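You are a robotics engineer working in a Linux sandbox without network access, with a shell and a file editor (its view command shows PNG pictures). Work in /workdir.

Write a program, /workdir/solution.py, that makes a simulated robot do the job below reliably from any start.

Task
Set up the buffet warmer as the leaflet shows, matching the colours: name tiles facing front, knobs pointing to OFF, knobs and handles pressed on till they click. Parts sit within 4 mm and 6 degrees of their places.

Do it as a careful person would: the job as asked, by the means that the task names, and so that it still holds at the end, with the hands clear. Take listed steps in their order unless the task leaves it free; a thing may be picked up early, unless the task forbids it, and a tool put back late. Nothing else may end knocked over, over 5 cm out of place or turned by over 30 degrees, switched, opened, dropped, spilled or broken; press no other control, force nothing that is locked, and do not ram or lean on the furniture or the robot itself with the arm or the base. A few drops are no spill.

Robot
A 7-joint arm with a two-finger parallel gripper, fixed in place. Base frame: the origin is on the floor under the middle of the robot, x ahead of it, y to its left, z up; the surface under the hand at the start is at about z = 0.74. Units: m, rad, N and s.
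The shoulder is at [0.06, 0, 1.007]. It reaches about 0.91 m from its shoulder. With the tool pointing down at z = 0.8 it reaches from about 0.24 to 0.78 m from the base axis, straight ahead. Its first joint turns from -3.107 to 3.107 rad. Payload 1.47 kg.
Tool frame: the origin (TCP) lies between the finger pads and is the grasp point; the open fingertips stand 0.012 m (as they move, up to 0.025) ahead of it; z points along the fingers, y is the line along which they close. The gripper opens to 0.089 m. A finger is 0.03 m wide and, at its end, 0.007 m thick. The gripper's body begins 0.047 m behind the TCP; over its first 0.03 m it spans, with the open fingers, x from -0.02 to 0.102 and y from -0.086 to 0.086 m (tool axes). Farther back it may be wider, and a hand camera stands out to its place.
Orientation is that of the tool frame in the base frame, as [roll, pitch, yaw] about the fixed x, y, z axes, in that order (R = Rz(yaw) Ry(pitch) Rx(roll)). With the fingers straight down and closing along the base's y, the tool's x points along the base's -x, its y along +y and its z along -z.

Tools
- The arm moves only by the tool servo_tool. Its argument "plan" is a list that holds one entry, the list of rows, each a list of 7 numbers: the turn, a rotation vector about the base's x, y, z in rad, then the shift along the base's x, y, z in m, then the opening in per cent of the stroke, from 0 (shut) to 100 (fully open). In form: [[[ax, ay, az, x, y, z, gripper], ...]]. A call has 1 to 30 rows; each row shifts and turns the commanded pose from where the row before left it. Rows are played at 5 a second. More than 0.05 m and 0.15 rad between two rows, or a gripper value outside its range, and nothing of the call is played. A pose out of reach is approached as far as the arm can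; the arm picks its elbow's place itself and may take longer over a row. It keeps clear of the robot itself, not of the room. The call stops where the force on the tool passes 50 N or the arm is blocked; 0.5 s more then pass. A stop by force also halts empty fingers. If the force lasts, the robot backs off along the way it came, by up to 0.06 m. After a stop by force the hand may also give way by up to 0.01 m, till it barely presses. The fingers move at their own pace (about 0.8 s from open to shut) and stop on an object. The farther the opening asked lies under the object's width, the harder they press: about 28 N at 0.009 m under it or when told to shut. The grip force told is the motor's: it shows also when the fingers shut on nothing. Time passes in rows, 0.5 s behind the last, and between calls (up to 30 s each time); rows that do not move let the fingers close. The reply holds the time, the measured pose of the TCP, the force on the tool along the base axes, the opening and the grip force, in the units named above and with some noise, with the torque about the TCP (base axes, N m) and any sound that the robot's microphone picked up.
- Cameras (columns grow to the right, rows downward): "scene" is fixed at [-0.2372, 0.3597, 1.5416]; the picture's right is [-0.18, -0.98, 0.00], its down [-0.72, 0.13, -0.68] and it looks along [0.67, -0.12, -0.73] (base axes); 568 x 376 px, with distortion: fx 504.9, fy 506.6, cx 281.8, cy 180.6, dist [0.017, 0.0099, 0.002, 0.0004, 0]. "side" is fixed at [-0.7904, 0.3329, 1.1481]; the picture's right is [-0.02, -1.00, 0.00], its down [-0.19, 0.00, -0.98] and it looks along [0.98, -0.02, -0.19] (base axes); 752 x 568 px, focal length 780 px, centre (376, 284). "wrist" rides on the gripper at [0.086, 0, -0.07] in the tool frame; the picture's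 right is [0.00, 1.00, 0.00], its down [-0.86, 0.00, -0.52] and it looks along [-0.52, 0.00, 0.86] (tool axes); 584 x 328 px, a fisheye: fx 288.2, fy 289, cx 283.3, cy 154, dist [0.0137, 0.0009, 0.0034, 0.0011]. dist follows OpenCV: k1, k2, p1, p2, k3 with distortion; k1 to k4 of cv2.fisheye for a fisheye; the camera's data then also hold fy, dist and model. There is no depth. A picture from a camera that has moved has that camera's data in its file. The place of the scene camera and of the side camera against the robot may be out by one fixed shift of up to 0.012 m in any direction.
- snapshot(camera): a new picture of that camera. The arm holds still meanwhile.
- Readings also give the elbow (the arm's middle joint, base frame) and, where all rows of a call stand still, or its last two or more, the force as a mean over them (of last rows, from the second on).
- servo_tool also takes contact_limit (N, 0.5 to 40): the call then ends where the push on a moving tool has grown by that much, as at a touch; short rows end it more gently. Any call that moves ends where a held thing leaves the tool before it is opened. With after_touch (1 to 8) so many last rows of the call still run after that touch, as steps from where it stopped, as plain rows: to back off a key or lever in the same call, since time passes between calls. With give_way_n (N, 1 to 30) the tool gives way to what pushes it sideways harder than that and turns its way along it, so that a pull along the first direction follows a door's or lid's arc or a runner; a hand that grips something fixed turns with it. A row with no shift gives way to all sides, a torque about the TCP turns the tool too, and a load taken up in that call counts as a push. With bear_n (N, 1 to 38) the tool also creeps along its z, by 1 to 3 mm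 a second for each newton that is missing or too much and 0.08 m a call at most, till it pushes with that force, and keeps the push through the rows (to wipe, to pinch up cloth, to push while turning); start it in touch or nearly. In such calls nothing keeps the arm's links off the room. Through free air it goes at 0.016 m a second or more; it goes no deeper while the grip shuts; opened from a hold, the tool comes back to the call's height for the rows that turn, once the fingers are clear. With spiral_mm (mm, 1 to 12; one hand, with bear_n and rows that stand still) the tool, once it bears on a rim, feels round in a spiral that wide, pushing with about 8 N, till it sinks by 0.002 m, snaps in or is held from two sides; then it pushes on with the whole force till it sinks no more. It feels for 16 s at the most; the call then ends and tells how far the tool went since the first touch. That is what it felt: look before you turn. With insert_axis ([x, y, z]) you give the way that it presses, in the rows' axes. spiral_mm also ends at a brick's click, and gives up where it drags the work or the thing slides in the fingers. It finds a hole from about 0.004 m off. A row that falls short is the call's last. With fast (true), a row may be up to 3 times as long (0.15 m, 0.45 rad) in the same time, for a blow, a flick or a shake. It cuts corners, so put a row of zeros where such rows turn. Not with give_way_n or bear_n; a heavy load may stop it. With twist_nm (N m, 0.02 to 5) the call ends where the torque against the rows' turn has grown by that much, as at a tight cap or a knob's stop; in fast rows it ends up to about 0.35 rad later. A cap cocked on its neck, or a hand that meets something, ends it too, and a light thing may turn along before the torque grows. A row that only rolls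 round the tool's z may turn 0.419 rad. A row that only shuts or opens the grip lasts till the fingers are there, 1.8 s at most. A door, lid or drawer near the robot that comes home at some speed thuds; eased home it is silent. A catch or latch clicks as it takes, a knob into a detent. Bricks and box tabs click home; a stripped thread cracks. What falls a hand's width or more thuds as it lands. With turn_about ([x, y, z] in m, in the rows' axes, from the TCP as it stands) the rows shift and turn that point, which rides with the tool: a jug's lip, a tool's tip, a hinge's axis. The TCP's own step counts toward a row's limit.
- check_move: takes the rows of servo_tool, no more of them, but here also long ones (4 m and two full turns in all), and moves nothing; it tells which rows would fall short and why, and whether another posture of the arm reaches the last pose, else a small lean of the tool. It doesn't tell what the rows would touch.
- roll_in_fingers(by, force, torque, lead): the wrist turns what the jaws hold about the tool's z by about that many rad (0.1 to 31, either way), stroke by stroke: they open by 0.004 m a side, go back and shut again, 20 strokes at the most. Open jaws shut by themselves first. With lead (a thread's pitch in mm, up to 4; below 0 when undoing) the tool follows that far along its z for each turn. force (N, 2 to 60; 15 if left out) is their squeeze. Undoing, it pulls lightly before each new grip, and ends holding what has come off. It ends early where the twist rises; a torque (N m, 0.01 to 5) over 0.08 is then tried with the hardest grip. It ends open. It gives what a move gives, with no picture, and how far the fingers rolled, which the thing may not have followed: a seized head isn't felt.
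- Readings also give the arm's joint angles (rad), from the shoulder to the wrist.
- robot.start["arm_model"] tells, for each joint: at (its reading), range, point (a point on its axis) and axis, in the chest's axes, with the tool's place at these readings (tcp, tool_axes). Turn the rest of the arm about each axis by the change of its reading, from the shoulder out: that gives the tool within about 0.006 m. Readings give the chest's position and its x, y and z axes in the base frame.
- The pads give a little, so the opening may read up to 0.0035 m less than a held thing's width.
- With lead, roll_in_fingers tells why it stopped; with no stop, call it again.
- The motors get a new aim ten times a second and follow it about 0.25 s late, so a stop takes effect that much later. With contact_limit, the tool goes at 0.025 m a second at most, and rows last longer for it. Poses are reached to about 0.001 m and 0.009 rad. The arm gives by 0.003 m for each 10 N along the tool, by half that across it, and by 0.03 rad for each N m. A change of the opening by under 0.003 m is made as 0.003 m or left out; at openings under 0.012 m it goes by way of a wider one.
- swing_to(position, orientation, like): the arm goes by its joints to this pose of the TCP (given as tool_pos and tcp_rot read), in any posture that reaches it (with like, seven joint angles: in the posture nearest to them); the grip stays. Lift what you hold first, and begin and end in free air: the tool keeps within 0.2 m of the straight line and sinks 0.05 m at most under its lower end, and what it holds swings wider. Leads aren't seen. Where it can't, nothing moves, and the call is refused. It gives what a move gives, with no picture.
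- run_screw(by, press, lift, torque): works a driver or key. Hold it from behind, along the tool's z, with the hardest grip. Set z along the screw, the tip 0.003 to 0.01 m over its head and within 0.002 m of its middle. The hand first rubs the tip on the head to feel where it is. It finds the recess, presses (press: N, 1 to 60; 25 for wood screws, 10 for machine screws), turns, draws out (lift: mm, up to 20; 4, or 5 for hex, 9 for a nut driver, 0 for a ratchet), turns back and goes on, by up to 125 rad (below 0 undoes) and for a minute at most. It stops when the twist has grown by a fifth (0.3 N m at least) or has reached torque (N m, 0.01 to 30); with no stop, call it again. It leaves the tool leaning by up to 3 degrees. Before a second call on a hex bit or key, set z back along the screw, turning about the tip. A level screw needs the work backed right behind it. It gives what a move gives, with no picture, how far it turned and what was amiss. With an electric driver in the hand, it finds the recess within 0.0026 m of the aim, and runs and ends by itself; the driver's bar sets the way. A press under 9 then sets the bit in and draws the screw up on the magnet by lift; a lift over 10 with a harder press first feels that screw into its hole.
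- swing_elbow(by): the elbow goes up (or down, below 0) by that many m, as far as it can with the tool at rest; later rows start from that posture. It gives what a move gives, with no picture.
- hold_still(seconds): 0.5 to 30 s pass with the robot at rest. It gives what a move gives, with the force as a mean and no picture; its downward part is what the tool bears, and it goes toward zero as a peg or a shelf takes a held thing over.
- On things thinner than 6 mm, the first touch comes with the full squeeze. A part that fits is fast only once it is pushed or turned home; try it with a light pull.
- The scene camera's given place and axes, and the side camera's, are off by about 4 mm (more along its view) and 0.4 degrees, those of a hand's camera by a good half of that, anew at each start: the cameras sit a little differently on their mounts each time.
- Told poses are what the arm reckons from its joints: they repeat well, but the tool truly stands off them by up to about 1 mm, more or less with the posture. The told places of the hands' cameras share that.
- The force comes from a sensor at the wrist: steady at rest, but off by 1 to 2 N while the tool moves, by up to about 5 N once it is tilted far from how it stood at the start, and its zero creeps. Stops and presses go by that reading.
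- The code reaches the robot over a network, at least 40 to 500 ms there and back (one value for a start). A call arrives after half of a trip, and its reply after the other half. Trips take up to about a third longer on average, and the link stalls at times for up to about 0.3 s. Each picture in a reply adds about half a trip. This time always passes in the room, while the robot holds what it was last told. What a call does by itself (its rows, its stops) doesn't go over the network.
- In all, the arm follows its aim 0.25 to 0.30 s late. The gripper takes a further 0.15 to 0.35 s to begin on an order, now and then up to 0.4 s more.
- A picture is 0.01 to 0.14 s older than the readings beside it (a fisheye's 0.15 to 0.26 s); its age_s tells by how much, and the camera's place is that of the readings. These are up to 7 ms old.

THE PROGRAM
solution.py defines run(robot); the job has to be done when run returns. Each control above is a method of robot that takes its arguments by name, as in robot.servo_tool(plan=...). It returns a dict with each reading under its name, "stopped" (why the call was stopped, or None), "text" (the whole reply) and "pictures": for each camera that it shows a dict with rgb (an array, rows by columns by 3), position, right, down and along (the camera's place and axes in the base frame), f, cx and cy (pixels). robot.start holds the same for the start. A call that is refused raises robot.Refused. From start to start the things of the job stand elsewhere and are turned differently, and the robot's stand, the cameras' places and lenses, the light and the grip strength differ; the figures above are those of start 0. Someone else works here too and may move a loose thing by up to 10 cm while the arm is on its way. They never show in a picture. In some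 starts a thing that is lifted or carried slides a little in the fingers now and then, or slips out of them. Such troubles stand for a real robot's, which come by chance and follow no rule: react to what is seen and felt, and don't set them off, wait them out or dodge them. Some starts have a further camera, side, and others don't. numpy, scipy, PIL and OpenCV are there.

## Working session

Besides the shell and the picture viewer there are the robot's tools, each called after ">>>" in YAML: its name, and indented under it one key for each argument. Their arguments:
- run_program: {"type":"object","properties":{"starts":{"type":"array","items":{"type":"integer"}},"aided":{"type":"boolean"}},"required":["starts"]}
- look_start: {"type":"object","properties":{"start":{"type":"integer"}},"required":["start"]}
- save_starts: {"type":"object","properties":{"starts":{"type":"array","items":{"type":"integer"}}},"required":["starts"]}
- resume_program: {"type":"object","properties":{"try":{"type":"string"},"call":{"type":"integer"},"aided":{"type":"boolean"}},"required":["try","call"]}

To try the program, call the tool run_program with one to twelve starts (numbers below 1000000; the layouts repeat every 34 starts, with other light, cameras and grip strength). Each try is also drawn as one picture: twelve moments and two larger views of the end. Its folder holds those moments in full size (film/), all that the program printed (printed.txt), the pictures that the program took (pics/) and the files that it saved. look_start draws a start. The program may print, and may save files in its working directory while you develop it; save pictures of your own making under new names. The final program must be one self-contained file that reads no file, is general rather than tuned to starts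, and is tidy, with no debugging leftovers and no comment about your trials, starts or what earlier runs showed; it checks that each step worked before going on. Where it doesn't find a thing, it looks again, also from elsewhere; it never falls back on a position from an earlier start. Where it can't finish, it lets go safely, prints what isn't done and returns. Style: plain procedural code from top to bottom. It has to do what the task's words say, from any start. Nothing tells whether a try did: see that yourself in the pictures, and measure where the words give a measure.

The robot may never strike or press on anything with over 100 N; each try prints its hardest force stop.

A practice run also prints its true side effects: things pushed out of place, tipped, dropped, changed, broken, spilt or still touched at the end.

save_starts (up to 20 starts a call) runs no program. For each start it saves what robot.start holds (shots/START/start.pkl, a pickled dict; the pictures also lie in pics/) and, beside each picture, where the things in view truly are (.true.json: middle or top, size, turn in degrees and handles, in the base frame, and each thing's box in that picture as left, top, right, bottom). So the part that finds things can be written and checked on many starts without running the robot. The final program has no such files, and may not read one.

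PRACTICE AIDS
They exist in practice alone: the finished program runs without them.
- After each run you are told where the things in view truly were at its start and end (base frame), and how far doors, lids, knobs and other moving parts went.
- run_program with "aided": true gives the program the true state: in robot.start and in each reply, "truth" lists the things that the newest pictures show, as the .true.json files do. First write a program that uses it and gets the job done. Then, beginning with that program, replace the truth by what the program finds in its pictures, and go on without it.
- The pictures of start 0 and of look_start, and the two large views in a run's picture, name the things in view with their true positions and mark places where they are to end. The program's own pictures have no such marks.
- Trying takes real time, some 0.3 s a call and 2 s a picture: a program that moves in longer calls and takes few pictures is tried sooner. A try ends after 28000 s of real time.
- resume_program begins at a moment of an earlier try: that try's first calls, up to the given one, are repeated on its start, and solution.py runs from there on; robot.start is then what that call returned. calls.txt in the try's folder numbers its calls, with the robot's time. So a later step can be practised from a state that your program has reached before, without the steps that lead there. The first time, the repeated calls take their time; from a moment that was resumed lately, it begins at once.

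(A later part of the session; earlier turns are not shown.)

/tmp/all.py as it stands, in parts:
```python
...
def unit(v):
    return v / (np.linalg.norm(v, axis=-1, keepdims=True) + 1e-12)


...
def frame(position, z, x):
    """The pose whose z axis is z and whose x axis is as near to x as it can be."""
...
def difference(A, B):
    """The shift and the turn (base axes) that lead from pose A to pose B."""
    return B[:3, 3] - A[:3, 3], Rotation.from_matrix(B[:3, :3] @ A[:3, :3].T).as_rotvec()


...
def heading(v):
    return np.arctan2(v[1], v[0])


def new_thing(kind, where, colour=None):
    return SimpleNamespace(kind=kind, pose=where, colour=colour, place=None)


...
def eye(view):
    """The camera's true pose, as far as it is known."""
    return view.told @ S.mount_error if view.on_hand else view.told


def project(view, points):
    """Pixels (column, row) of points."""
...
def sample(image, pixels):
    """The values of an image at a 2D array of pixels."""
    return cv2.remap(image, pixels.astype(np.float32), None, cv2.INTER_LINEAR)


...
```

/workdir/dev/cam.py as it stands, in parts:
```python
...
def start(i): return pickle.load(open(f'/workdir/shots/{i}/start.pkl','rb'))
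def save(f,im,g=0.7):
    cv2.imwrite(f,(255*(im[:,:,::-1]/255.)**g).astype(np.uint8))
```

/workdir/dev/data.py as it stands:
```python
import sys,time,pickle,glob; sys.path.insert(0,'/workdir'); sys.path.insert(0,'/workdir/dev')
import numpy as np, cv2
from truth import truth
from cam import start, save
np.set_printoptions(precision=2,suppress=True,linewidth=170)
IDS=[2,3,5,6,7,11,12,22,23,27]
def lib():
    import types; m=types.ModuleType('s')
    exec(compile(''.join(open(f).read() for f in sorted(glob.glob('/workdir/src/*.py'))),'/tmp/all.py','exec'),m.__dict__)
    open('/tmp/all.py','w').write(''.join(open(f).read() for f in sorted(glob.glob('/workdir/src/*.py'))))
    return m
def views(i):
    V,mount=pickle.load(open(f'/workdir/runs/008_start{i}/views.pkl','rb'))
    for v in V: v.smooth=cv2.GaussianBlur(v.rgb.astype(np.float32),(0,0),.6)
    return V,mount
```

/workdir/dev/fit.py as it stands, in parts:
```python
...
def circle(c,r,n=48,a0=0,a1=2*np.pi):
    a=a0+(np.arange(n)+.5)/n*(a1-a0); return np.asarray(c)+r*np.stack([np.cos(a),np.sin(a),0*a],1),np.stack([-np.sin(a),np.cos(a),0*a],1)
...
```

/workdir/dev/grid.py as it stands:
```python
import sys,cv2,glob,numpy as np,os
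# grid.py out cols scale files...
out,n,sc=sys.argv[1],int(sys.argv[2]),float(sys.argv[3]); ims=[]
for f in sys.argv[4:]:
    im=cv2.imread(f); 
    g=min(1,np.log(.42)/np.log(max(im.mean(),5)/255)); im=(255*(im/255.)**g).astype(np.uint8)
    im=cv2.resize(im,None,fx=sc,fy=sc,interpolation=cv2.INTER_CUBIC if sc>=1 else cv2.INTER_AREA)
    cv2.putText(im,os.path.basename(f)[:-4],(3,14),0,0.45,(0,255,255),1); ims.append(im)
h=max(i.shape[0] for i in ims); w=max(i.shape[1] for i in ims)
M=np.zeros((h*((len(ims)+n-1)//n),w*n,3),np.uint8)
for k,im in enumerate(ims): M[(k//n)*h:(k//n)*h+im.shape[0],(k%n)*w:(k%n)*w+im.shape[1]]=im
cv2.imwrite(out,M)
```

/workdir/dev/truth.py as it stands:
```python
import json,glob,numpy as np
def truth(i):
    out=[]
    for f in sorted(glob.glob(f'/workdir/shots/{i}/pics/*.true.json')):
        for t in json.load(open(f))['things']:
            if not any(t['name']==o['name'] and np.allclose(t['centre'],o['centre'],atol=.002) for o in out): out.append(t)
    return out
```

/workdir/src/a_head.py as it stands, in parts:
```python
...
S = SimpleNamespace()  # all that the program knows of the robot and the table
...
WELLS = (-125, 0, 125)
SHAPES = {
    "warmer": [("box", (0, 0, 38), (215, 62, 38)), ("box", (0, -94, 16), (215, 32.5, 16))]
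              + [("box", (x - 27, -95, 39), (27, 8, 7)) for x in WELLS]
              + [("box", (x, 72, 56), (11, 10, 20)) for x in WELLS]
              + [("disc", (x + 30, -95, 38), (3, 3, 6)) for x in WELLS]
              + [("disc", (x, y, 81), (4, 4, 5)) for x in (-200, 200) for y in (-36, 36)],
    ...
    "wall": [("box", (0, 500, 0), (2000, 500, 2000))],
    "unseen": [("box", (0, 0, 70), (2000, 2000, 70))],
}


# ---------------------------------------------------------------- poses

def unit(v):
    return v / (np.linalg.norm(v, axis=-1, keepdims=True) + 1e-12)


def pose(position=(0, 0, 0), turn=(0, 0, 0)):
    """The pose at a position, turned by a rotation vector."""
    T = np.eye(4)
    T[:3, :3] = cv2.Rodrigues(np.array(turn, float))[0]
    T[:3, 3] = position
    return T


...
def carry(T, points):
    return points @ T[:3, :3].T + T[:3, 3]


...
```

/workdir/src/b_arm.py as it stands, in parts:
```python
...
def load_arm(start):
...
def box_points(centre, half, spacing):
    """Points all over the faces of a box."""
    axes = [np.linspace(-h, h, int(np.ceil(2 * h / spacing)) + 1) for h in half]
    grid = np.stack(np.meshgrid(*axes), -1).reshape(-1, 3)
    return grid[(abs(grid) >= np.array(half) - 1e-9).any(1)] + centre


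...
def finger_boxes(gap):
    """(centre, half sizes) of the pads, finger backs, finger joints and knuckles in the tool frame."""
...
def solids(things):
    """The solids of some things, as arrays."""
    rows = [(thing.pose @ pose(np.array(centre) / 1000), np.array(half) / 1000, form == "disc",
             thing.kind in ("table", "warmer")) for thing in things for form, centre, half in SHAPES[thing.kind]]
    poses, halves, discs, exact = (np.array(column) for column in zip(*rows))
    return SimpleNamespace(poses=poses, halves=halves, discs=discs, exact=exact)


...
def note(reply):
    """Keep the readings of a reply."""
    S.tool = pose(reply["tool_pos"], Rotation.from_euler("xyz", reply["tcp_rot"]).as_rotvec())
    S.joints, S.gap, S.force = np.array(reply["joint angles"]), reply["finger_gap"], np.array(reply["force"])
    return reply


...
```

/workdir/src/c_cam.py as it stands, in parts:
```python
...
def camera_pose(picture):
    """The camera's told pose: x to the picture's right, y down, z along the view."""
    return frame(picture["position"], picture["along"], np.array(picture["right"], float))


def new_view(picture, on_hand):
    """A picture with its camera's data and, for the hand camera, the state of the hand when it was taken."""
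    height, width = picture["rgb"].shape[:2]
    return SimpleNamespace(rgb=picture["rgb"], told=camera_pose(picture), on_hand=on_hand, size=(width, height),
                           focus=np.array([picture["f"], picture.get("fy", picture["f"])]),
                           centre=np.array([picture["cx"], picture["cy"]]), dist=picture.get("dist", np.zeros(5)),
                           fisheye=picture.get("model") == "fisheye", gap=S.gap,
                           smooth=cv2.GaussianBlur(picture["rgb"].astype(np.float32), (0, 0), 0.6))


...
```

View /workdir/start0/pics/000_scene.png

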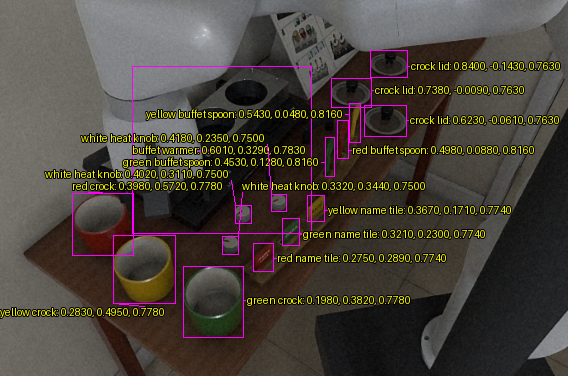

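```bash
cd /workdir && ls runs/008_start3/pics runs/005_start1/pics runs/006_start19/pics | grep png | tr '\n' ' '; python dev/grid.py view/a.png 2 1.2 $(ls runs/008_start3/pics/*wrist.png | head -8); python -c "
import sys; sys.path.insert(0,'dev')
from truth import truth
for t in truth(3): print(t)
"
```

```text
000_scene.png 000_side.png 000_wrist.png 002_wrist.png 005_wrist.png 007_wrist.png 009_wrist.png 012_wrist.png 014_wrist.png 018_wrist.png 020_wrist.png 023_wrist.png 026_wrist.png 028_wrist.png 031_wrist.png 033_wrist.png 036_wrist.png 038_wrist.png 041_wrist.png 043_wrist.png 046_wrist.png 000_scene.png 000_side.png 000_wrist.png 004_wrist.png 009_wrist.png 014_wrist.png 019_wrist.png 024_wrist.png 029_wrist.png 034_wrist.png 039_wrist.png 044_wrist.png 049_wrist.png 054_wrist.png 059_wrist.png 064_wrist.png 069_wrist.png 074_wrist.png 079_wrist.png 084_wrist.png 089_wrist.png 094_wrist.png 099_wrist.png 104_wrist.png 109_wrist.png 114_wrist.png 000_scene.png 000_side.png 000_wrist.png 004_wrist.png 008_wrist.png 011_wrist.png 014_wrist.png 019_wrist.png 023_wrist.png 028_wrist.png {'name': 'buffet warmer', 'centre': [0.547, 0.37, 0.783], 'size': [0.43, 0.209, 0.086], 'yaw': -46.0, 'tilt': 0, 'foot_top_z': [0.74, 0.826], 'box': [176, 134, 270, 264]}
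{'name': 'yellow crock', 'centre': [0.251, 0.512, 0.778], 'size': [0.096, 0.096, 0.076], 'yaw': -114.0, 'tilt': 0, 'foot_top_z': [0.74, 0.816], 'box': [266, 247, 302, 288]}
{'name': 'crock lid', 'centre': [0.588, 0.001, 0.763], 'size': [0.099, 0.099, 0.047], 'yaw': 45.0, 'tilt': 0, 'foot_top_z': [0.74, 0.787], 'handles': [[0.588, 0.001, 0.779]], 'box': [246, 108, 272, 128]}
{'name': 'yellow name tile', 'centre': [0.37, 0.201, 0.774], 'size': [0.044, 0.006, 0.044], 'yaw': -42.0, 'tilt': 0, 'foot_top_z': [0.752, 0.796], 'box': [286, 162, 293, 179]}
{'name': 'yellow buffet spoon', 'centre': [0.493, 0.047, 0.816], 'size': [0.034, 0.007, 0.128], 'yaw': -41.0, 'tilt': 0, 'foot_top_z': [0.752, 0.88], 'box': [274, 106, 279, 129]}
{'name': 'red crock', 'centre': [0.304, 0.646, 0.778], 'size': [0.096, 0.096, 0.076], 'yaw': 126.0, 'tilt': 0, 'foot_top_z': [0.74, 0.816], 'box': [224, 283, 262, 327]}
{'name': 'crock lid', 'centre': [0.759, -0.092, 0.763], 'size': [0.099, 0.099, 0.047], 'yaw': 140.0, 'tilt': 0, 'foot_top_z': [0.74, 0.787], 'handles': [[0.759, -0.092, 0.779]], 'box': [221, 81, 245, 99]}
{'name': 'red name tile', 'centre': [0.258, 0.301, 0.774], 'size': [0.044, 0.006, 0.044], 'yaw': -42.0, 'tilt': 0, 'foot_top_z': [0.752, 0.796], 'box': [306, 198, 314, 215]}
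{'name': 'red buffet spoon', 'centre': [0.448, 0.086, 0.816], 'size': [0.034, 0.007, 0.128], 'yaw': -41.0, 'tilt': 0, 'foot_top_z': [0.752, 0.88], 'box': [281, 118, 286, 140]}
{'name': 'green crock', 'centre': [0.161, 0.409, 0.778], 'size': [0.096, 0.096, 0.076], 'yaw': -143.0, 'tilt': 0, 'foot_top_z': [0.74, 0.816], 'box': [311, 229, 345, 268]}
{'name': 'crock lid', 'centre': [0.714, 0.035, 0.763], 'size': [0.099, 0.099, 0.047], 'yaw': 45.0, 'tilt': 0, 'foot_top_z': [0.74, 0.787], 'handles': [[0.714, 0.035, 0.779]], 'box': [214, 104, 240, 124]}
{'name': 'green name tile', 'centre': [0.314, 0.251, 0.774], 'size': [0.044, 0.006, 0.044], 'yaw': -42.0, 'tilt': 0, 'foot_top_z': [0.752, 0.796], 'box': [296, 180, 303, 196]}
{'name': 'green buffet spoon', 'centre': [0.403, 0.126, 0.816], 'size': [0.034, 0.007, 0.128], 'yaw': -41.0, 'tilt': 0, 'foot_top_z': [0.752, 0.88], 'box': [288, 130, 293, 153]}
{'name': 'white heat knob', 'centre': [0.273, 0.396, 0.75], 'size': [0.03, 0.03, 0.02], 'yaw': -22.0, 'tilt': 0, 'foot_top_z': [0.74, 0.76], 'box': [288, 229, 297, 240]}
{'name': 'white heat knob', 'centre': [0.317, 0.346, 0.75], 'size': [0.03, 0.03, 0.02], 'yaw': -104.0, 'tilt': 0, 'foot_top_z': [0.74, 0.76], 'box': [282, 210, 291, 221]}
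{'name': 'white heat knob', 'centre': [0.375, 0.285, 0.75], 'size': [0.03, 0.03, 0.02], 'yaw': 8.0, 'tilt': 0, 'foot_top_z': [0.74, 0.76], 'box': [274, 189, 283, 200]}
```

View /workdir/view/a.png

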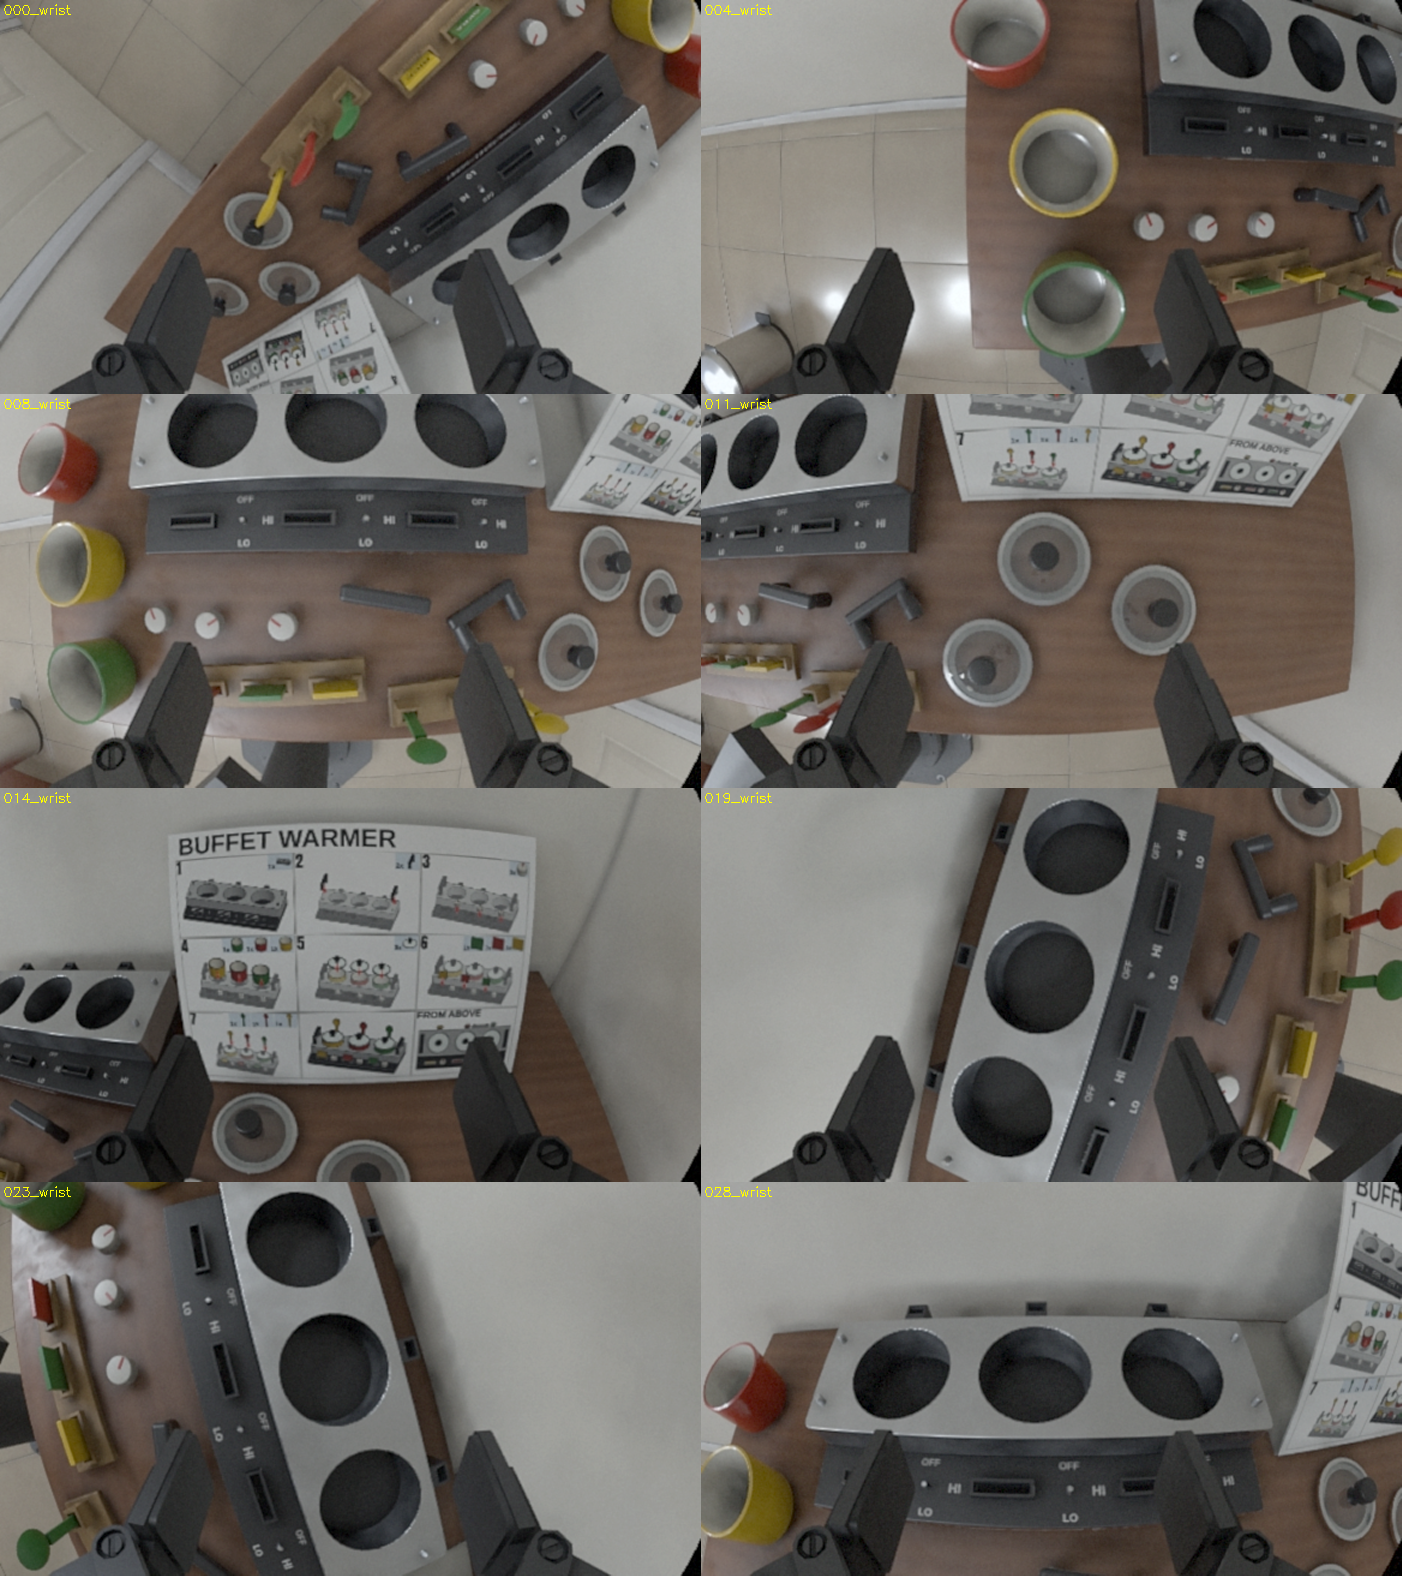

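```bash
cd /workdir && python dev/grid.py view/a.png 3 0.9 $(ls runs/006_start19/pics/*wrist.png | sed -n '2,19p')
```

```text
(no output)
```

View /workdir/view/a.png

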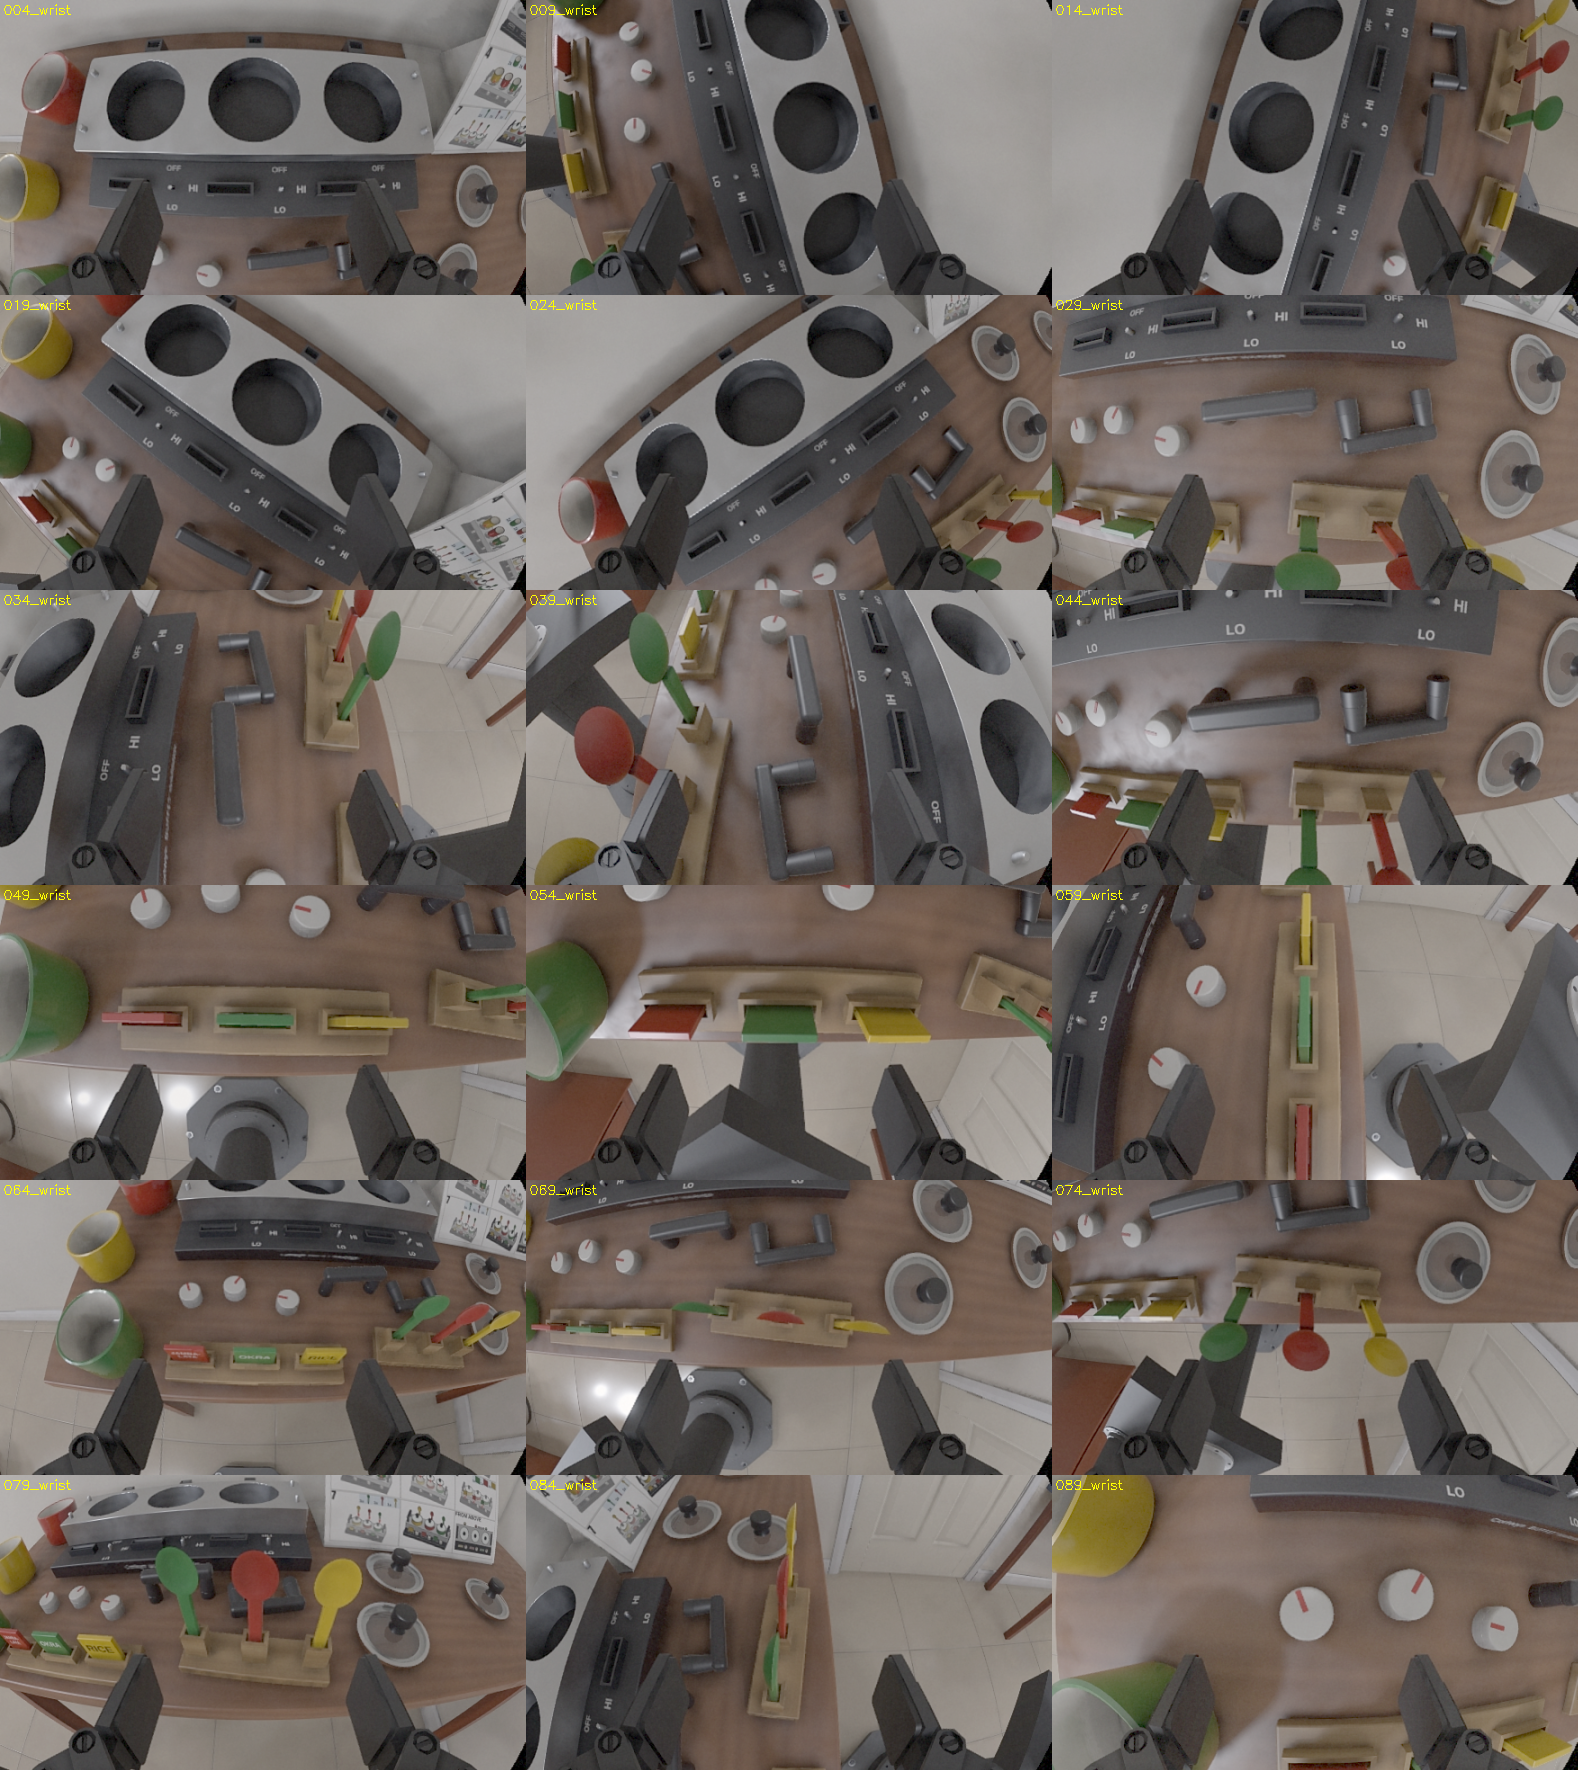

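```bash
cd /workdir && python - <<'E'
import re
s=open('src/a_head.py').read()
s=s.replace('''    "unseen": [("box", (0, 0, 70), (2000, 2000, 70))],
}
''','''    "unseen": [("box", (0, 0, 70), (2000, 2000, 70))],
}

# What a camera sees of each thing: (paint, height at which it is searched for, solids). "own" is its colour.
COLOURS = ("yellow", "red", "green")
PAINTS = (*COLOURS, "light", "dark")
LOOKS = {
    "warmer": [("dark", 76, [("disc", (x, 0, 76), (49.2, 49.2, 0)) for x in WELLS]),
               ("light", 76, [("box", (0, 0, 76), (215, 62, 0))])],
    "handle": [("dark", 44, SHAPES["handle"])],
    "knob": [("light", 19, [("disc", (0, 0, 10), (14.8, 14.8, 10))])],
    "crock": [("own", 75, SHAPES["crock"]), ("light", 76, [("disc", (0, 0, 76), (43.7, 43.7, 0))])],
    "lid": [("light", 12, [("disc", (0, 0, 12), (49.5, 49.5, 0.7))]), ("dark", 45, SHAPES["lid"][1:2])],
    "tile": [("own", 39, SHAPES["tile"])],
    "spoon": [("own", 104, SHAPES["spoon"]), ("own", 60, [])],
}
''')
open('src/a_head.py','w').write(s)
E
cat > dev/t9.py <<'E'
from data import *
m=lib(); S=m.S
# colour stats relative to the steel plate
rows={}
for i in IDS:
    V,mount=views(i); S.mount_error=np.eye(4); T=truth(i)
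    w=[t for t in T if 'warmer' in t['name']][0]
    W=m.pose(w['centre'][:2]+[.74],(0,0,np.radians(w['yaw'])))@m.pose((0,.0225,0))
    def col(P,vs):
        out=[]
        for v in vs:
            uv=m.project(v,P); ok=(uv[:,0]>5)&(uv[:,0]<560)&(uv[:,1]>5)&(uv[:,1]<190)
            if ok.any(): out.append(m.sample(v.smooth,uv[ok][None])[0])
        return np.vstack(out) if out else np.zeros((0,3))
    st=col(m.carry(W,np.array([(x,y,.076) for x in (-.19,-.0625,.0625,.19) for y in (-.05,-.02,0,.02,.05)])),V)
    white=np.median(st,0)
    br=np.vstack([v.smooth.reshape(-1,3) for v in V]); g=br[:,1]; b2=np.median(br[(g>np.percentile(g,75))&(g<np.percentile(g,95))],0)
    s0=start(i)['pictures']['wrist']['rgb'].reshape(-1,3).astype(float); g=s0[:,1]; b3=np.median(s0[(g>np.percentile(g,75))&(g<np.percentile(g,95))],0)
    print(i,white,b2/white,b3/white, np.percentile(st[:,1],[5,95])/white[1])
    def add(n,c):
        c=c/white+.02
        if len(c): rows.setdefault(n,[]).append(np.median(np.c_[np.log(c[:,0]/c[:,1]),np.log(c[:,2]/c[:,1]),c[:,1]],0))
    for t in T:
        P=m.pose(t['centre'],(0,0,np.radians(t['yaw'])))
        for v in V:
            if 'knob' in t['name']: add('knob',col(m.carry(P,np.array([(0,-.007,.01),(.007,-.004,.01),(-.007,-.004,.01)])),[v]))
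            elif 'tile' in t['name']: add(t['name'],col(m.carry(P,np.array([(x,0,.018) for x in (-.012,0,.012)])),[v]))
            elif 'spoon' in t['name']: add(t['name'],col(m.carry(P,np.array([(x,0,.04) for x in (-.005,0,.005)])),[v]))
            elif 'lid' in t['name']:
                a=np.arange(8)*.8; add('lid rim',col(m.carry(P,np.c_[.045*np.cos(a),.045*np.sin(a),0*a-.01]),[v])); add('lid knob',col(m.carry(P,np.c_[.005*np.cos(a),.005*np.sin(a),0*a+.022]),[v]))
                add('table',col(m.carry(P,np.c_[.062*np.cos(a),.062*np.sin(a),0*a-.023]),[v]))
            elif 'crock' in t['name']:
                a=np.arange(16)*.4; add(t['name'],col(m.carry(P,np.c_[.046*np.cos(a),.046*np.sin(a),0*a+.037]),[v])); add('crock in',col(m.carry(P,np.c_[.038*np.cos(a),.038*np.sin(a),0*a+.038]),[v]))
            if 'tile' in t['name']: add('rack',col(m.carry(P,np.array([(x,y,-.022) for x in (-.03,.03) for y in (-.018,.018)])),[v]))
    for v in V:
        a=np.arange(16)*.4; add('well',col(m.carry(W,np.c_[.044*np.cos(a),.044*np.sin(a),0*a+.076]),[v])); add('panel',col(m.carry(W,np.c_[np.linspace(-.2,.2,16),0*a-.12,0*a+.032]),[v]))
for n,r in sorted(rows.items()):
    p=np.percentile(r,[5,50,95],0); print('%-20s'%n,p[:,0],p[:,1],p[:,2])
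E
python dev/t9.py
```

```text
2 [91.42 84.28 80.  ] [1.25 1.24 1.21] [1.26 1.23 1.21] [0.81 1.19]
3 [95.02 96.07 94.18] [1.3  1.29 1.27] [1.22 1.2  1.18] [0.85 1.2 ]
5 [93.38 94.85 92.55] [1.28 1.27 1.26] [1.19 1.16 1.13] [0.82 1.11]
6 [85.38 80.2  78.04] [1.31 1.3  1.28] [1.23 1.2  1.17] [0.83 1.16]
7 [101.36  98.13  94.08] [1.25 1.23 1.23] [1.13 1.11 1.09] [0.76 1.33]
11 [85.85 80.09 72.38] [1.26 1.24 1.22] [1.22 1.19 1.17] [0.84 1.16]
12 [81.   83.95 82.99] [1.29 1.26 1.24] [1.31 1.29 1.27] [0.8  1.22]
22 [90.52 89.89 88.13] [1.26 1.24 1.22] [1.17 1.13 1.1 ] [0.81 1.16]
23 [ 92.16 101.07 104.96] [1.24 1.22 1.19] [1.36 1.34 1.31] [0.8  1.21]
27 [89.77 82.79 76.09] [1.27 1.26 1.26] [1.18 1.16 1.16] [0.83 1.18]
crock in             [0.01 0.04 0.08] [-0.13 -0.07 -0.03] [0.63 0.83 1.16]
green buffet spoon   [-0.78 -0.71 -0.68] [-0.98 -0.93 -0.73] [0.4  0.42 0.53]
green crock          [-0.36 -0.17 -0.05] [-0.47 -0.21 -0.15] [0.59 0.88 1.11]
green name tile      [-0.62 -0.38 -0.11] [-1.   -0.36 -0.16] [0.37 0.64 0.94]
knob                 [-0.02 -0.    0.02] [-0.02 -0.    0.03] [1.03 1.3  1.67]
lid knob             [-0.02  0.02  0.11] [-0.07 -0.02  0.03] [0.2  0.23 0.29]
lid rim              [-0.01  0.02  0.07] [-0.05 -0.02  0.01] [0.62 0.77 0.92]
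panel                [-0.04 -0.    0.05] [-0.02  0.05  0.07] [0.23 0.31 0.55]
rack                 [0.13 0.19 0.26] [-0.53 -0.28 -0.09] [0.44 0.63 0.81]
red buffet spoon     [1.49 1.57 1.6 ] [-0.38 -0.36 -0.35] [0.12 0.13 0.13]
red crock            [0.12 0.29 0.86] [-0.11 -0.06 -0.03] [0.44 0.75 0.9 ]
red name tile        [0.12 0.3  1.45] [-0.62  0.03  0.05] [0.14 0.87 1.49]
table                [0.31 0.35 0.39] [-0.32 -0.25 -0.2 ] [0.32 0.36 0.43]
well                 [-0.08 -0.01  0.06] [-0.03  0.04  0.11] [0.13 0.17 0.33]
yellow buffet spoon  [0.24 0.25 0.26] [-2.16 -1.74 -1.65] [0.62 0.63 0.63]
yellow crock         [0.06 0.14 0.2 ] [-0.7  -0.37 -0.18] [0.84 1.07 1.41]
yellow name tile     [0.19 0.2  0.26] [-1.94 -1.08 -0.85] [0.68 0.85 1.03]
```

```bash
cd /workdir && python - <<'E'
s=open('src/c_cam.py').read()
a=s.index('def new_view'); b=s.index('def eye')
s=s[:a]+'''def ramp(x, zero, one):
    return np.clip((x - zero) / (one - zero), 0, 1)


def paint_maps(rgb, white):
    """For each of PAINTS, how well each pixel agrees with it (0 to 1). `white` is the colour of the steel top."""
    r, g, b = np.moveaxis(cv2.GaussianBlur(rgb.astype(np.float32), (0, 0), 0.8) / white + 0.03, -1, 0)
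    red, blue = np.log(r / g), np.log(b / g)
    grey = ramp(red - blue, 0.4, 0.18) * ramp(abs(red + blue), 0.35, 0.15)
    maps = (ramp(blue, -0.55, -0.95) * ramp(abs(red - 0.22), 0.35, 0.2), ramp(red, 0.5, 0.9),
            ramp(red, -0.06, -0.28) * ramp(blue, -0.05, -0.25), grey * ramp(g, 0.42, 0.62), grey * ramp(g, 0.7, 0.5))
    return {paint: values.astype(np.float32) for paint, values in zip(PAINTS, maps)}


def new_view(picture, on_hand):
    """A picture with its camera's data and with what the hand hides in it."""
    view = SimpleNamespace(rgb=picture["rgb"], told=camera_pose(picture), on_hand=on_hand, tool=S.tool,
                           focus=np.array([picture["f"], picture.get("fy", picture["f"])]),
                           centre=np.array([picture["cx"], picture["cy"]]), dist=picture.get("dist", np.zeros(5)),
                           fisheye=picture.get("model") == "fisheye", gap=S.gap)
    return prepared(view)


def prepared(view):
    rgb = view.rgb
    pixels = rgb.reshape(-1, 3)
    rank = np.argsort(pixels[:, 1])
    bright = pixels[rank[int(0.75 * len(rank)):int(0.95 * len(rank))]].mean(0) / 1.22
    view.white = S.white if view.on_hand and S.white is not None else bright
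    view.smooth = cv2.GaussianBlur(rgb.astype(np.float32), (0, 0), 0.6) / np.float32(view.white)
    view.paint = paint_maps(rgb, view.white)
    view.fingers = [(view.tool @ pose(centre), np.array(half)) for centre, half in finger_boxes(view.gap)]
    view.lit = np.zeros(rgb.shape[:2], np.uint8)
    view.lit[3:-3, 3:-3] = 1
    if view.fisheye:
        columns, rows = np.meshgrid(np.arange(rgb.shape[1]), np.arange(rgb.shape[0]))
        view.lit[np.hypot(columns - view.centre[0], rows - view.centre[1]) > 1.03 * view.focus[0]] = 0
    view.open = view.lit.copy()
    for T, half in view.fingers:
        corners = project(view, carry(T, box_points((0, 0, 0), half + 0.002, 0.02)))
        cv2.fillConvexPoly(view.open, cv2.convexHull(corners.astype(np.int32)), 0)
    return view


'''+s[b:]
open('src/c_cam.py','w').write(s)
E
cat > src/d_fit.py <<'E'


# ---------------------------------------------------------------- fitting shapes to pictures

def as_solids(shapes, where):
    return SimpleNamespace(poses=np.array([where @ pose(np.array(centre) / 1000) for _, centre, _ in shapes]),
                           halves=np.array([half for _, _, half in shapes]) / 1000,
                           discs=np.array([form == "disc" for form, _, _ in shapes]),
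                           bowls=np.array([form == "bowl" for form, _, _ in shapes]))


def crossed(points, camera, room, grow=0.0, beyond=False):
    """Which sight lines pass through a solid between the camera and their points (or also beyond them)."""
    halves = np.maximum(room.halves + grow, 1e-6)[:, None]
    start = (camera - room.poses[:, None, :3, 3]) @ room.poses[:, :3, :3] / halves
    along = (points - camera) @ room.poses[:, :3, :3] / halves + 1e-12
    first, last = (-np.sign(along) - start) / along, (np.sign(along) - start) / along
    rounded = np.column_stack([room.discs | room.bowls] * 2 + [room.bowls])[:, None]
    a, b = (along * along * rounded).sum(2) + 1e-12, (along * start * rounded).sum(2)
    square = b * b - a * ((start * start * rounded).sum(2) - 1)
    root = np.sqrt(np.maximum(square, 0))
    first, last = np.maximum(first.max(2), (-b - root) / a), np.minimum(last.min(2), (-b + root) / a)
    return ((first < last) & (last > 0) & (beyond | (first < 1))).any(0)


def edges(shapes, camera, spacing):
    """Points and tangents along the edges and the outlines of solids, seen from a camera in their frame."""
    points, tangents = [], []

    def line(a, b):
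        count = max(int(np.linalg.norm(b - a) / spacing), 2)
        points.append(a + np.outer((np.arange(count) + 0.5) / count, b - a))
        tangents.append(np.tile(b - a, (count, 1)))

    def ellipse(middle, a, b):
        count = max(int(np.pi * (np.linalg.norm(a) + np.linalg.norm(b)) / spacing), 16)
        angles = np.arange(count) * 2 * np.pi / count
        points.append(middle + np.outer(np.cos(angles), a) + np.outer(np.sin(angles), b))
        tangents.append(np.outer(np.cos(angles), b) - np.outer(np.sin(angles), a))

    for form, centre, half in shapes:
        centre, (x, y, z) = np.array(centre) / 1000, np.diag(half) / 1000
        levels = (centre + z, centre - z) if half[2] else (centre,)
        if form == "box":
            for a, b in ((x, y), (y, -x), (-x, -y), (-y, x)):
                for level in levels:
                    line(level + a - b, level + a + b)
                if half[2]:
                    line(centre + a + b - z, centre + a + b + z)
        elif form == "disc":
            for level in levels:
                ellipse(level, x, y)
            to_camera = camera - centre
            opening = np.arccos(min(x[0] / np.hypot(*to_camera[:2]), 1))
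            for angle in (heading(to_camera) - opening, heading(to_camera) + opening) if half[2] else ():
                side = centre + x * np.cos(angle) + y * np.sin(angle)
                line(side - z, side + z)
        else:
            sizes = np.array(half) / 1000
            sight = frame((0, 0, 0), (camera - centre) / sizes, np.array([1.0, 0.1, 0.1]))
            ellipse(centre, sight[:3, 0] * sizes, sight[:3, 1] * sizes)
    return np.vstack(points), unit(np.vstack(tangents))


def silhouette(thing, view, others):
    """For each paint of a thing, the visible points of its outline (own frame) and their outward directions."""
    camera = eye(view)[:3, 3]
    local = carry(np.linalg.inv(thing.pose), camera)
    spacing = max(4 * np.linalg.norm(local) / view.focus[0], 0.002)
    fingers = SimpleNamespace(poses=np.array([T for T, _ in view.fingers]), halves=np.array([h for _, h in view.fingers]),
                              discs=np.zeros(len(view.fingers), bool), bowls=np.zeros(len(view.fingers), bool))
    body = as_solids([shape for _, _, shapes in LOOKS[thing.kind] for shape in shapes if shape[2][2]] or SHAPES["knob"], thing.pose)
    for paint, _, shapes in LOOKS[thing.kind]:
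        if not shapes:
            continue
        points, tangents = edges(shapes, local, spacing)
        across, own = unit(np.cross(tangents, points - local)), as_solids(shapes, np.eye(4))
        left, right = (crossed(points + side * across, local, own, beyond=True) for side in (3e-4, -3e-4))
        placed = carry(thing.pose, points)
        keep = (left != right) & (sample(view.lit, project(view, placed)[None])[0] > 0)
        keep &= ~(crossed(placed, camera, fingers, 0.0015) | crossed(placed, camera, body, -0.001))
        if others is not None:
            keep &= ~crossed(placed + 0.003 * unit(camera - placed), camera, others)
        if keep.any():
            outward = across * np.where(left, -1, 1)[:, None]
            yield thing.colour if paint == "own" else paint, points[keep], outward[keep]


def find_edges(view, paint, points, outward, reach):
    """Search the picture across an outline. Returns where its edge is, its normals, and how sure each point is."""
    pixels = project(view, points)
    tangents = unit(project(view, points + 1e-4 * np.cross(outward, unit(points - eye(view)[:3, 3]))) - pixels)
    normals = tangents[:, ::-1] * [1, -1]
    normals *= np.sign(((project(view, points + 1e-4 * outward) - pixels) * normals).sum(1))[:, None]
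    steps = np.arange(-reach - 3, reach + 3.1, 0.5)
    lines = [pixels[:, None] + steps[:, None] * normals[:, None] + aside * tangents[:, None] for aside in (-1.3, 0, 1.3)]
    colour = np.mean([sample(view.smooth, line) for line in lines], 0)
    painted = np.mean([sample(view.paint[paint], line) for line in lines], 0)
    slope = np.linalg.norm(colour[:, 8:-4] - colour[:, 4:-8] + colour[:, 7:-5] - colour[:, 5:-7], axis=2)
    inside = np.maximum(painted[:, :-12], painted[:, 2:-10])
    outside = np.minimum(painted[:, 12:], painted[:, 10:-2])
    steps, rows = steps[6:-6], np.arange(len(points))
    peak = (slope[:, 1:-1] >= slope[:, :-2]) & (slope[:, 1:-1] > slope[:, 2:])
    merit = (np.minimum(slope, 0.5) ** 0.5 * (0.1 + inside) * (1.25 - outside) * np.exp(-0.5 * (steps / reach) ** 2))
    k = np.argmax(merit[:, 1:-1] * peak, 1) + 1
    before, at, after = slope[rows, k - 1], slope[rows, k], slope[rows, k + 1]
    offset = steps[k] + np.clip(0.25 * (before - after) / np.minimum(before - 2 * at + after, -1e-6), -0.5, 0.5)
    sure = peak[rows, k - 1] * ramp(at, 0.05, 0.15) * inside[rows, k] * (1 - 0.5 * outside[rows, k])
    return pixels + offset[:, None] * normals, normals, sure


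def fit(thing, views, spread, reaches=(8, 4, 2), calibrate=False):
    """Move a thing's pose till its outline lies on the edges in the views.

    `spread` is how far it may be off (shifts, then turns, along the base axes). With `calibrate` the hand
    camera's mounting is corrected as well. Returns the share of the outline that the pictures bear out.
    """
    start, mount = thing.pose, S.mount_error
    others = [other for other in S.things if other is not thing and other.kind not in ("table", "wall", "unseen")]
    others = solids(others) if others else None
    spread = np.r_[spread, np.array([0.003] * 3 + [0.006] * 3) * calibrate]
    free, x = np.flatnonzero(spread), np.zeros(12)

    def apply(x):
        thing.pose = pose(turn=x[3:6]) @ start
        thing.pose[:3, 3] = start[:3, 3] + x[:3]
        S.mount_error = mount @ pose(x[6:9], x[9:])

    def misses(x):
        apply(x)
        return np.concatenate([((project(view, carry(thing.pose, points)) - pixels) * normals).sum(1)
                               for view, points, pixels, normals, _ in found])

    for reach in reaches:
        found = [(view, points, *find_edges(view, paint, carry(thing.pose, points), outward @ thing.pose[:3, :3].T, reach))
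                 for view in views for paint, points, outward in silhouette(thing, view, others)]
        if sum(len(entry[1]) for entry in found) < 12:
            return 0.0
        sure, miss = np.concatenate([entry[4] for entry in found]), misses(x)
        J = np.column_stack([(misses(x + 1e-5 * np.eye(12)[k]) - miss) / 1e-5 for k in free])
        step, prior = np.zeros(len(free)), 1 / spread[free] ** 2
        for width in np.array([1, 0.5, 0.25, 0.25, 0.25]) * reach:
            weights = sure / (1 + ((miss + J @ step) / width) ** 2) ** 2
            step = -np.linalg.solve(J.T @ (weights[:, None] * J) + np.diag(prior), J.T @ (weights * miss) + prior * x[free])
        x[free] += step
        miss = misses(x)
    return float(np.mean(sure * np.exp(-0.5 * miss ** 2)))
E
python - <<'E'
s=open('/workdir/src/b_arm.py').read()
s=s.replace('''    rows = [(thing.pose @ pose(np.array(centre) / 1000), np.array(half) / 1000, form == "disc",
             thing.kind in ("table", "warmer")) for thing in things for form, centre, half in SHAPES[thing.kind]]
    poses, halves, discs, exact = (np.array(column) for column in zip(*rows))
    return SimpleNamespace(poses=poses, halves=halves, discs=discs, exact=exact)''','''    rows = [(thing.pose @ pose(np.array(centre) / 1000), np.array(half) / 1000, form == "disc", form == "bowl",
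             thing.kind in ("table", "warmer")) for thing in things for form, centre, half in SHAPES[thing.kind]]
    poses, halves, discs, bowls, exact = (np.array(column) for column in zip(*rows))
    return SimpleNamespace(poses=poses, halves=halves, discs=discs, bowls=bowls, exact=exact)''')
open('/workdir/src/b_arm.py','w').write(s)
E
cat >> dev/data.py <<'E'
def setup(m,i):
    """state + prepared views of data set i"""
    S=m.S; V,mount=views(i); st=start(i); m.note(st); m.load_arm(st); S.mount=mount; S.mount_error=np.eye(4); S.white=None; S.things=[]; S.held=None; S.table=.74
    S.white=m.new_view(st['pictures']['wrist'],True).white
    for v in V: v.tool=v.told@np.linalg.inv(mount); m.prepared(v)
    return V
KINDS=dict(warmer='warmer',lid='lid',crock='crock',tile='tile',spoon='spoon',knob='knob')
def true_things(m,T):
    out=[]
    for t in T:
        k=[k for k in KINDS if k in t['name']][0]; c=t['name'].split()[0]
        P=m.pose(list(t['centre'][:2])+[t['foot_top_z'][0]],(0,0,np.radians(t['yaw'])))
        if k=='warmer': P=P@m.pose((0,.0225,0))
        out.append(m.new_thing(k,P,c if c in m.COLOURS else None))
    return out
def overlay(m,v,things,sc=1.5,g=.6):
    im=cv2.resize((255*np.clip(v.rgb/v.white/2.0,0,1)**g).astype(np.uint8),None,fx=sc,fy=sc,interpolation=cv2.INTER_CUBIC)
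    for t in things:
        if t.kind not in m.LOOKS: continue
        oth=[o for o in m.S.things if o is not t and o.kind not in ('table','wall','unseen')]
        for paint,p,o in m.silhouette(t,v,m.solids(oth) if oth else None):
            for u,w in (m.project(v,m.carry(t.pose,p))+.5)*sc-.5: cv2.circle(im,(int(round(u)),int(round(w))),1 if sc>2.5 else 0,(0,255,255),-1)
    return im
def sheet(ims,f='/workdir/view/a.png',cols=2):
    ims=list(ims)+[ims[0]*0]*(-len(ims)%cols)
    save(f,np.vstack([np.hstack(ims[i:i+cols]) for i in range(0,len(ims),cols)]),1)
E
cat > dev/t10.py <<'E'
from data import *
m=lib(); S=m.S
for i in IDS:
    V=setup(m,i); TT=true_things(m,truth(i)); w=[t for t in TT if t.kind=='warmer'][0]; S.things=TT
    t0=time.time(); P=w.pose
    s=m.fit(w,V,[.01,.01,.003,0,0,.05],(8,4,2,2),True); d,r=m.difference(P,w.pose)
    print(i,'warmer %.2f'%s,d*1e3,np.degrees(r[2]).round(2),'mount',S.mount_error[:3,3]*1e3,np.degrees(m.difference(np.eye(4),S.mount_error)[1]),'%.1fs'%(time.time()-t0))
    if i in (3,12):
      for t in TT:
        if t is w: continue
        P=t.pose; t0=time.time(); s=m.fit(t,V,[.01,.01,.003,0,0,.1*(t.kind in('tile','spoon'))]); d,r=m.difference(P,t.pose)
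        print('   ',t.kind,t.colour,'%.2f'%s,d*1e3,np.degrees(r[2]).round(1),'%.2fs'%(time.time()-t0))
    if i==3:
        ims=[overlay(m,V[k],TT,1.4) for k in (0,1,2,4)]
        for k in (0,1):
            p=V[k].paint; im=sum(p[n][...,None]*np.array(c) for n,c in dict(yellow=(255,255,0),red=(255,0,0),green=(0,255,0),light=(255,255,255),dark=(0,0,200)).items())
            ims.append(cv2.resize((np.clip(im,0,255)*(.4+.6*V[k].open[...,None])).astype(np.uint8),None,fx=1.4,fy=1.4))
        sheet(ims)
E
python dev/t10.py
```

```text
2 warmer 0.85 [ 0.34 -0.69 -0.25] 0.23 mount [-0.38  2.25  3.49] [-0.04 -0.03  0.11] 0.7s
3 warmer 0.87 [-0.8   0.4  -0.39] -0.16 mount [ 3.77 -0.9   1.3 ] [ 0.18 -0.04  0.09] 0.7s
    crock yellow 0.35 [-1.44 -0.54  1.27] 0.0 0.22s
    lid None 0.88 [-0.02  0.99 -0.28] 0.0 0.24s
    tile yellow 0.54 [-0.33  0.55  0.5 ] 0.2 0.14s
    spoon yellow 0.42 [-1.65 -1.86  0.72] 0.9 0.15s
    crock red 0.25 [-0.19  0.19  0.34] 0.0 0.22s
    lid None 0.87 [-1.22  1.12  0.34] 0.0 0.21s
    tile red 0.44 [-6.2  -1.07  0.28] 1.2 0.13s
    spoon red 0.40 [-2.23 -0.69  2.13] 0.1 0.15s
    crock green 0.37 [-0.22 -0.1   0.24] 0.0 0.20s
    lid None 0.84 [-0.71  1.25  0.  ] 0.0 0.23s
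    tile green 0.47 [-0.79  0.41 -0.23] 1.7 0.12s
    spoon green 0.51 [-2.45 -1.67  2.33] -0.4 0.15s
    knob None 0.60 [-0.5   0.52 -0.49] 0.0 0.09s
    knob None 0.47 [-0.56 -0.14 -0.23] 0.0 0.10s
    knob None 0.51 [-0.16  0.88 -0.03] 0.0 0.13s
5 warmer 0.92 [-1.64 -0.46 -1.03] 0.36 mount [ 1.01  0.01 -8.76] [-0.03  0.03  0.1 ] 0.6s
6 warmer 0.85 [ 0.14  0.09 -0.21] -0.05 mount [ 0.36 -0.72  2.29] [-0.01 -0.14 -0.33] 0.6s
7 warmer 0.93 [ 0.59  1.   -0.57] -0.2 mount [-0.13  0.51  0.48] [-0.3  -0.16  0.01] 0.6s
11 warmer 0.86 [-0.51  0.38 -1.77] 0.03 mount [ 3.2   1.87 -0.29] [-0.07 -0.23  0.14] 0.6s
12 warmer 0.90 [-1.13  0.57 -0.49] 0.52 mount [ 1.59  0.56 -2.02] [-0.03  0.2  -0.  ] 0.7s
    crock yellow 0.40 [-2.12 -0.    1.37] 0.0 0.24s
    lid None 0.86 [-0.77  1.22 -0.09] 0.0 0.23s
    tile yellow 0.53 [-0.96 -0.2   0.29] -1.3 0.15s
    spoon yellow 0.43 [-0.97 -3.36  0.18] -1.2 0.14s
    crock red 0.31 [0.63 4.77 2.53] 0.0 0.22s
    lid None 0.90 [-0.66  1.31 -0.09] 0.0 0.23s
    tile red 0.39 [-6.76 -0.64  0.53] 1.4 0.10s
    spoon red 0.43 [-2.42 -0.4   2.66] -0.3 0.18s
    crock green 0.42 [-1.11 -0.49  0.19] 0.0 0.21s
    lid None 0.83 [-1.04  0.63 -0.2 ] 0.0 0.22s
    tile green 0.46 [-1.65  0.74  0.33] 1.1 0.15s
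    spoon green 0.49 [-2.23 -1.15  2.9 ] -1.2 0.23s
    knob None 0.44 [-0.28 -0.51  0.05] 0.0 0.10s
    knob None 0.45 [-0.66 -0.32 -0.42] 0.0 0.11s
    knob None 0.52 [-1.48  0.48 -0.32] 0.0 0.11s
22 warmer 0.84 [-0.48 -0.09 -1.89] 0.16 mount [ 0.47  0.97 -2.23] [-0.07 -0.02  0.21] 0.6s
23 warmer 0.92 [ 0.08  0.06 -1.04] -0.32 mount [ 1.26  0.49 -2.61] [-0.26  0.17 -0.05] 0.7s
27 warmer 0.81 [-0.76 -0.32 -0.08] -0.09 mount [1.77 0.59 0.22] [-0.07  0.29  0.17] 0.7s
```

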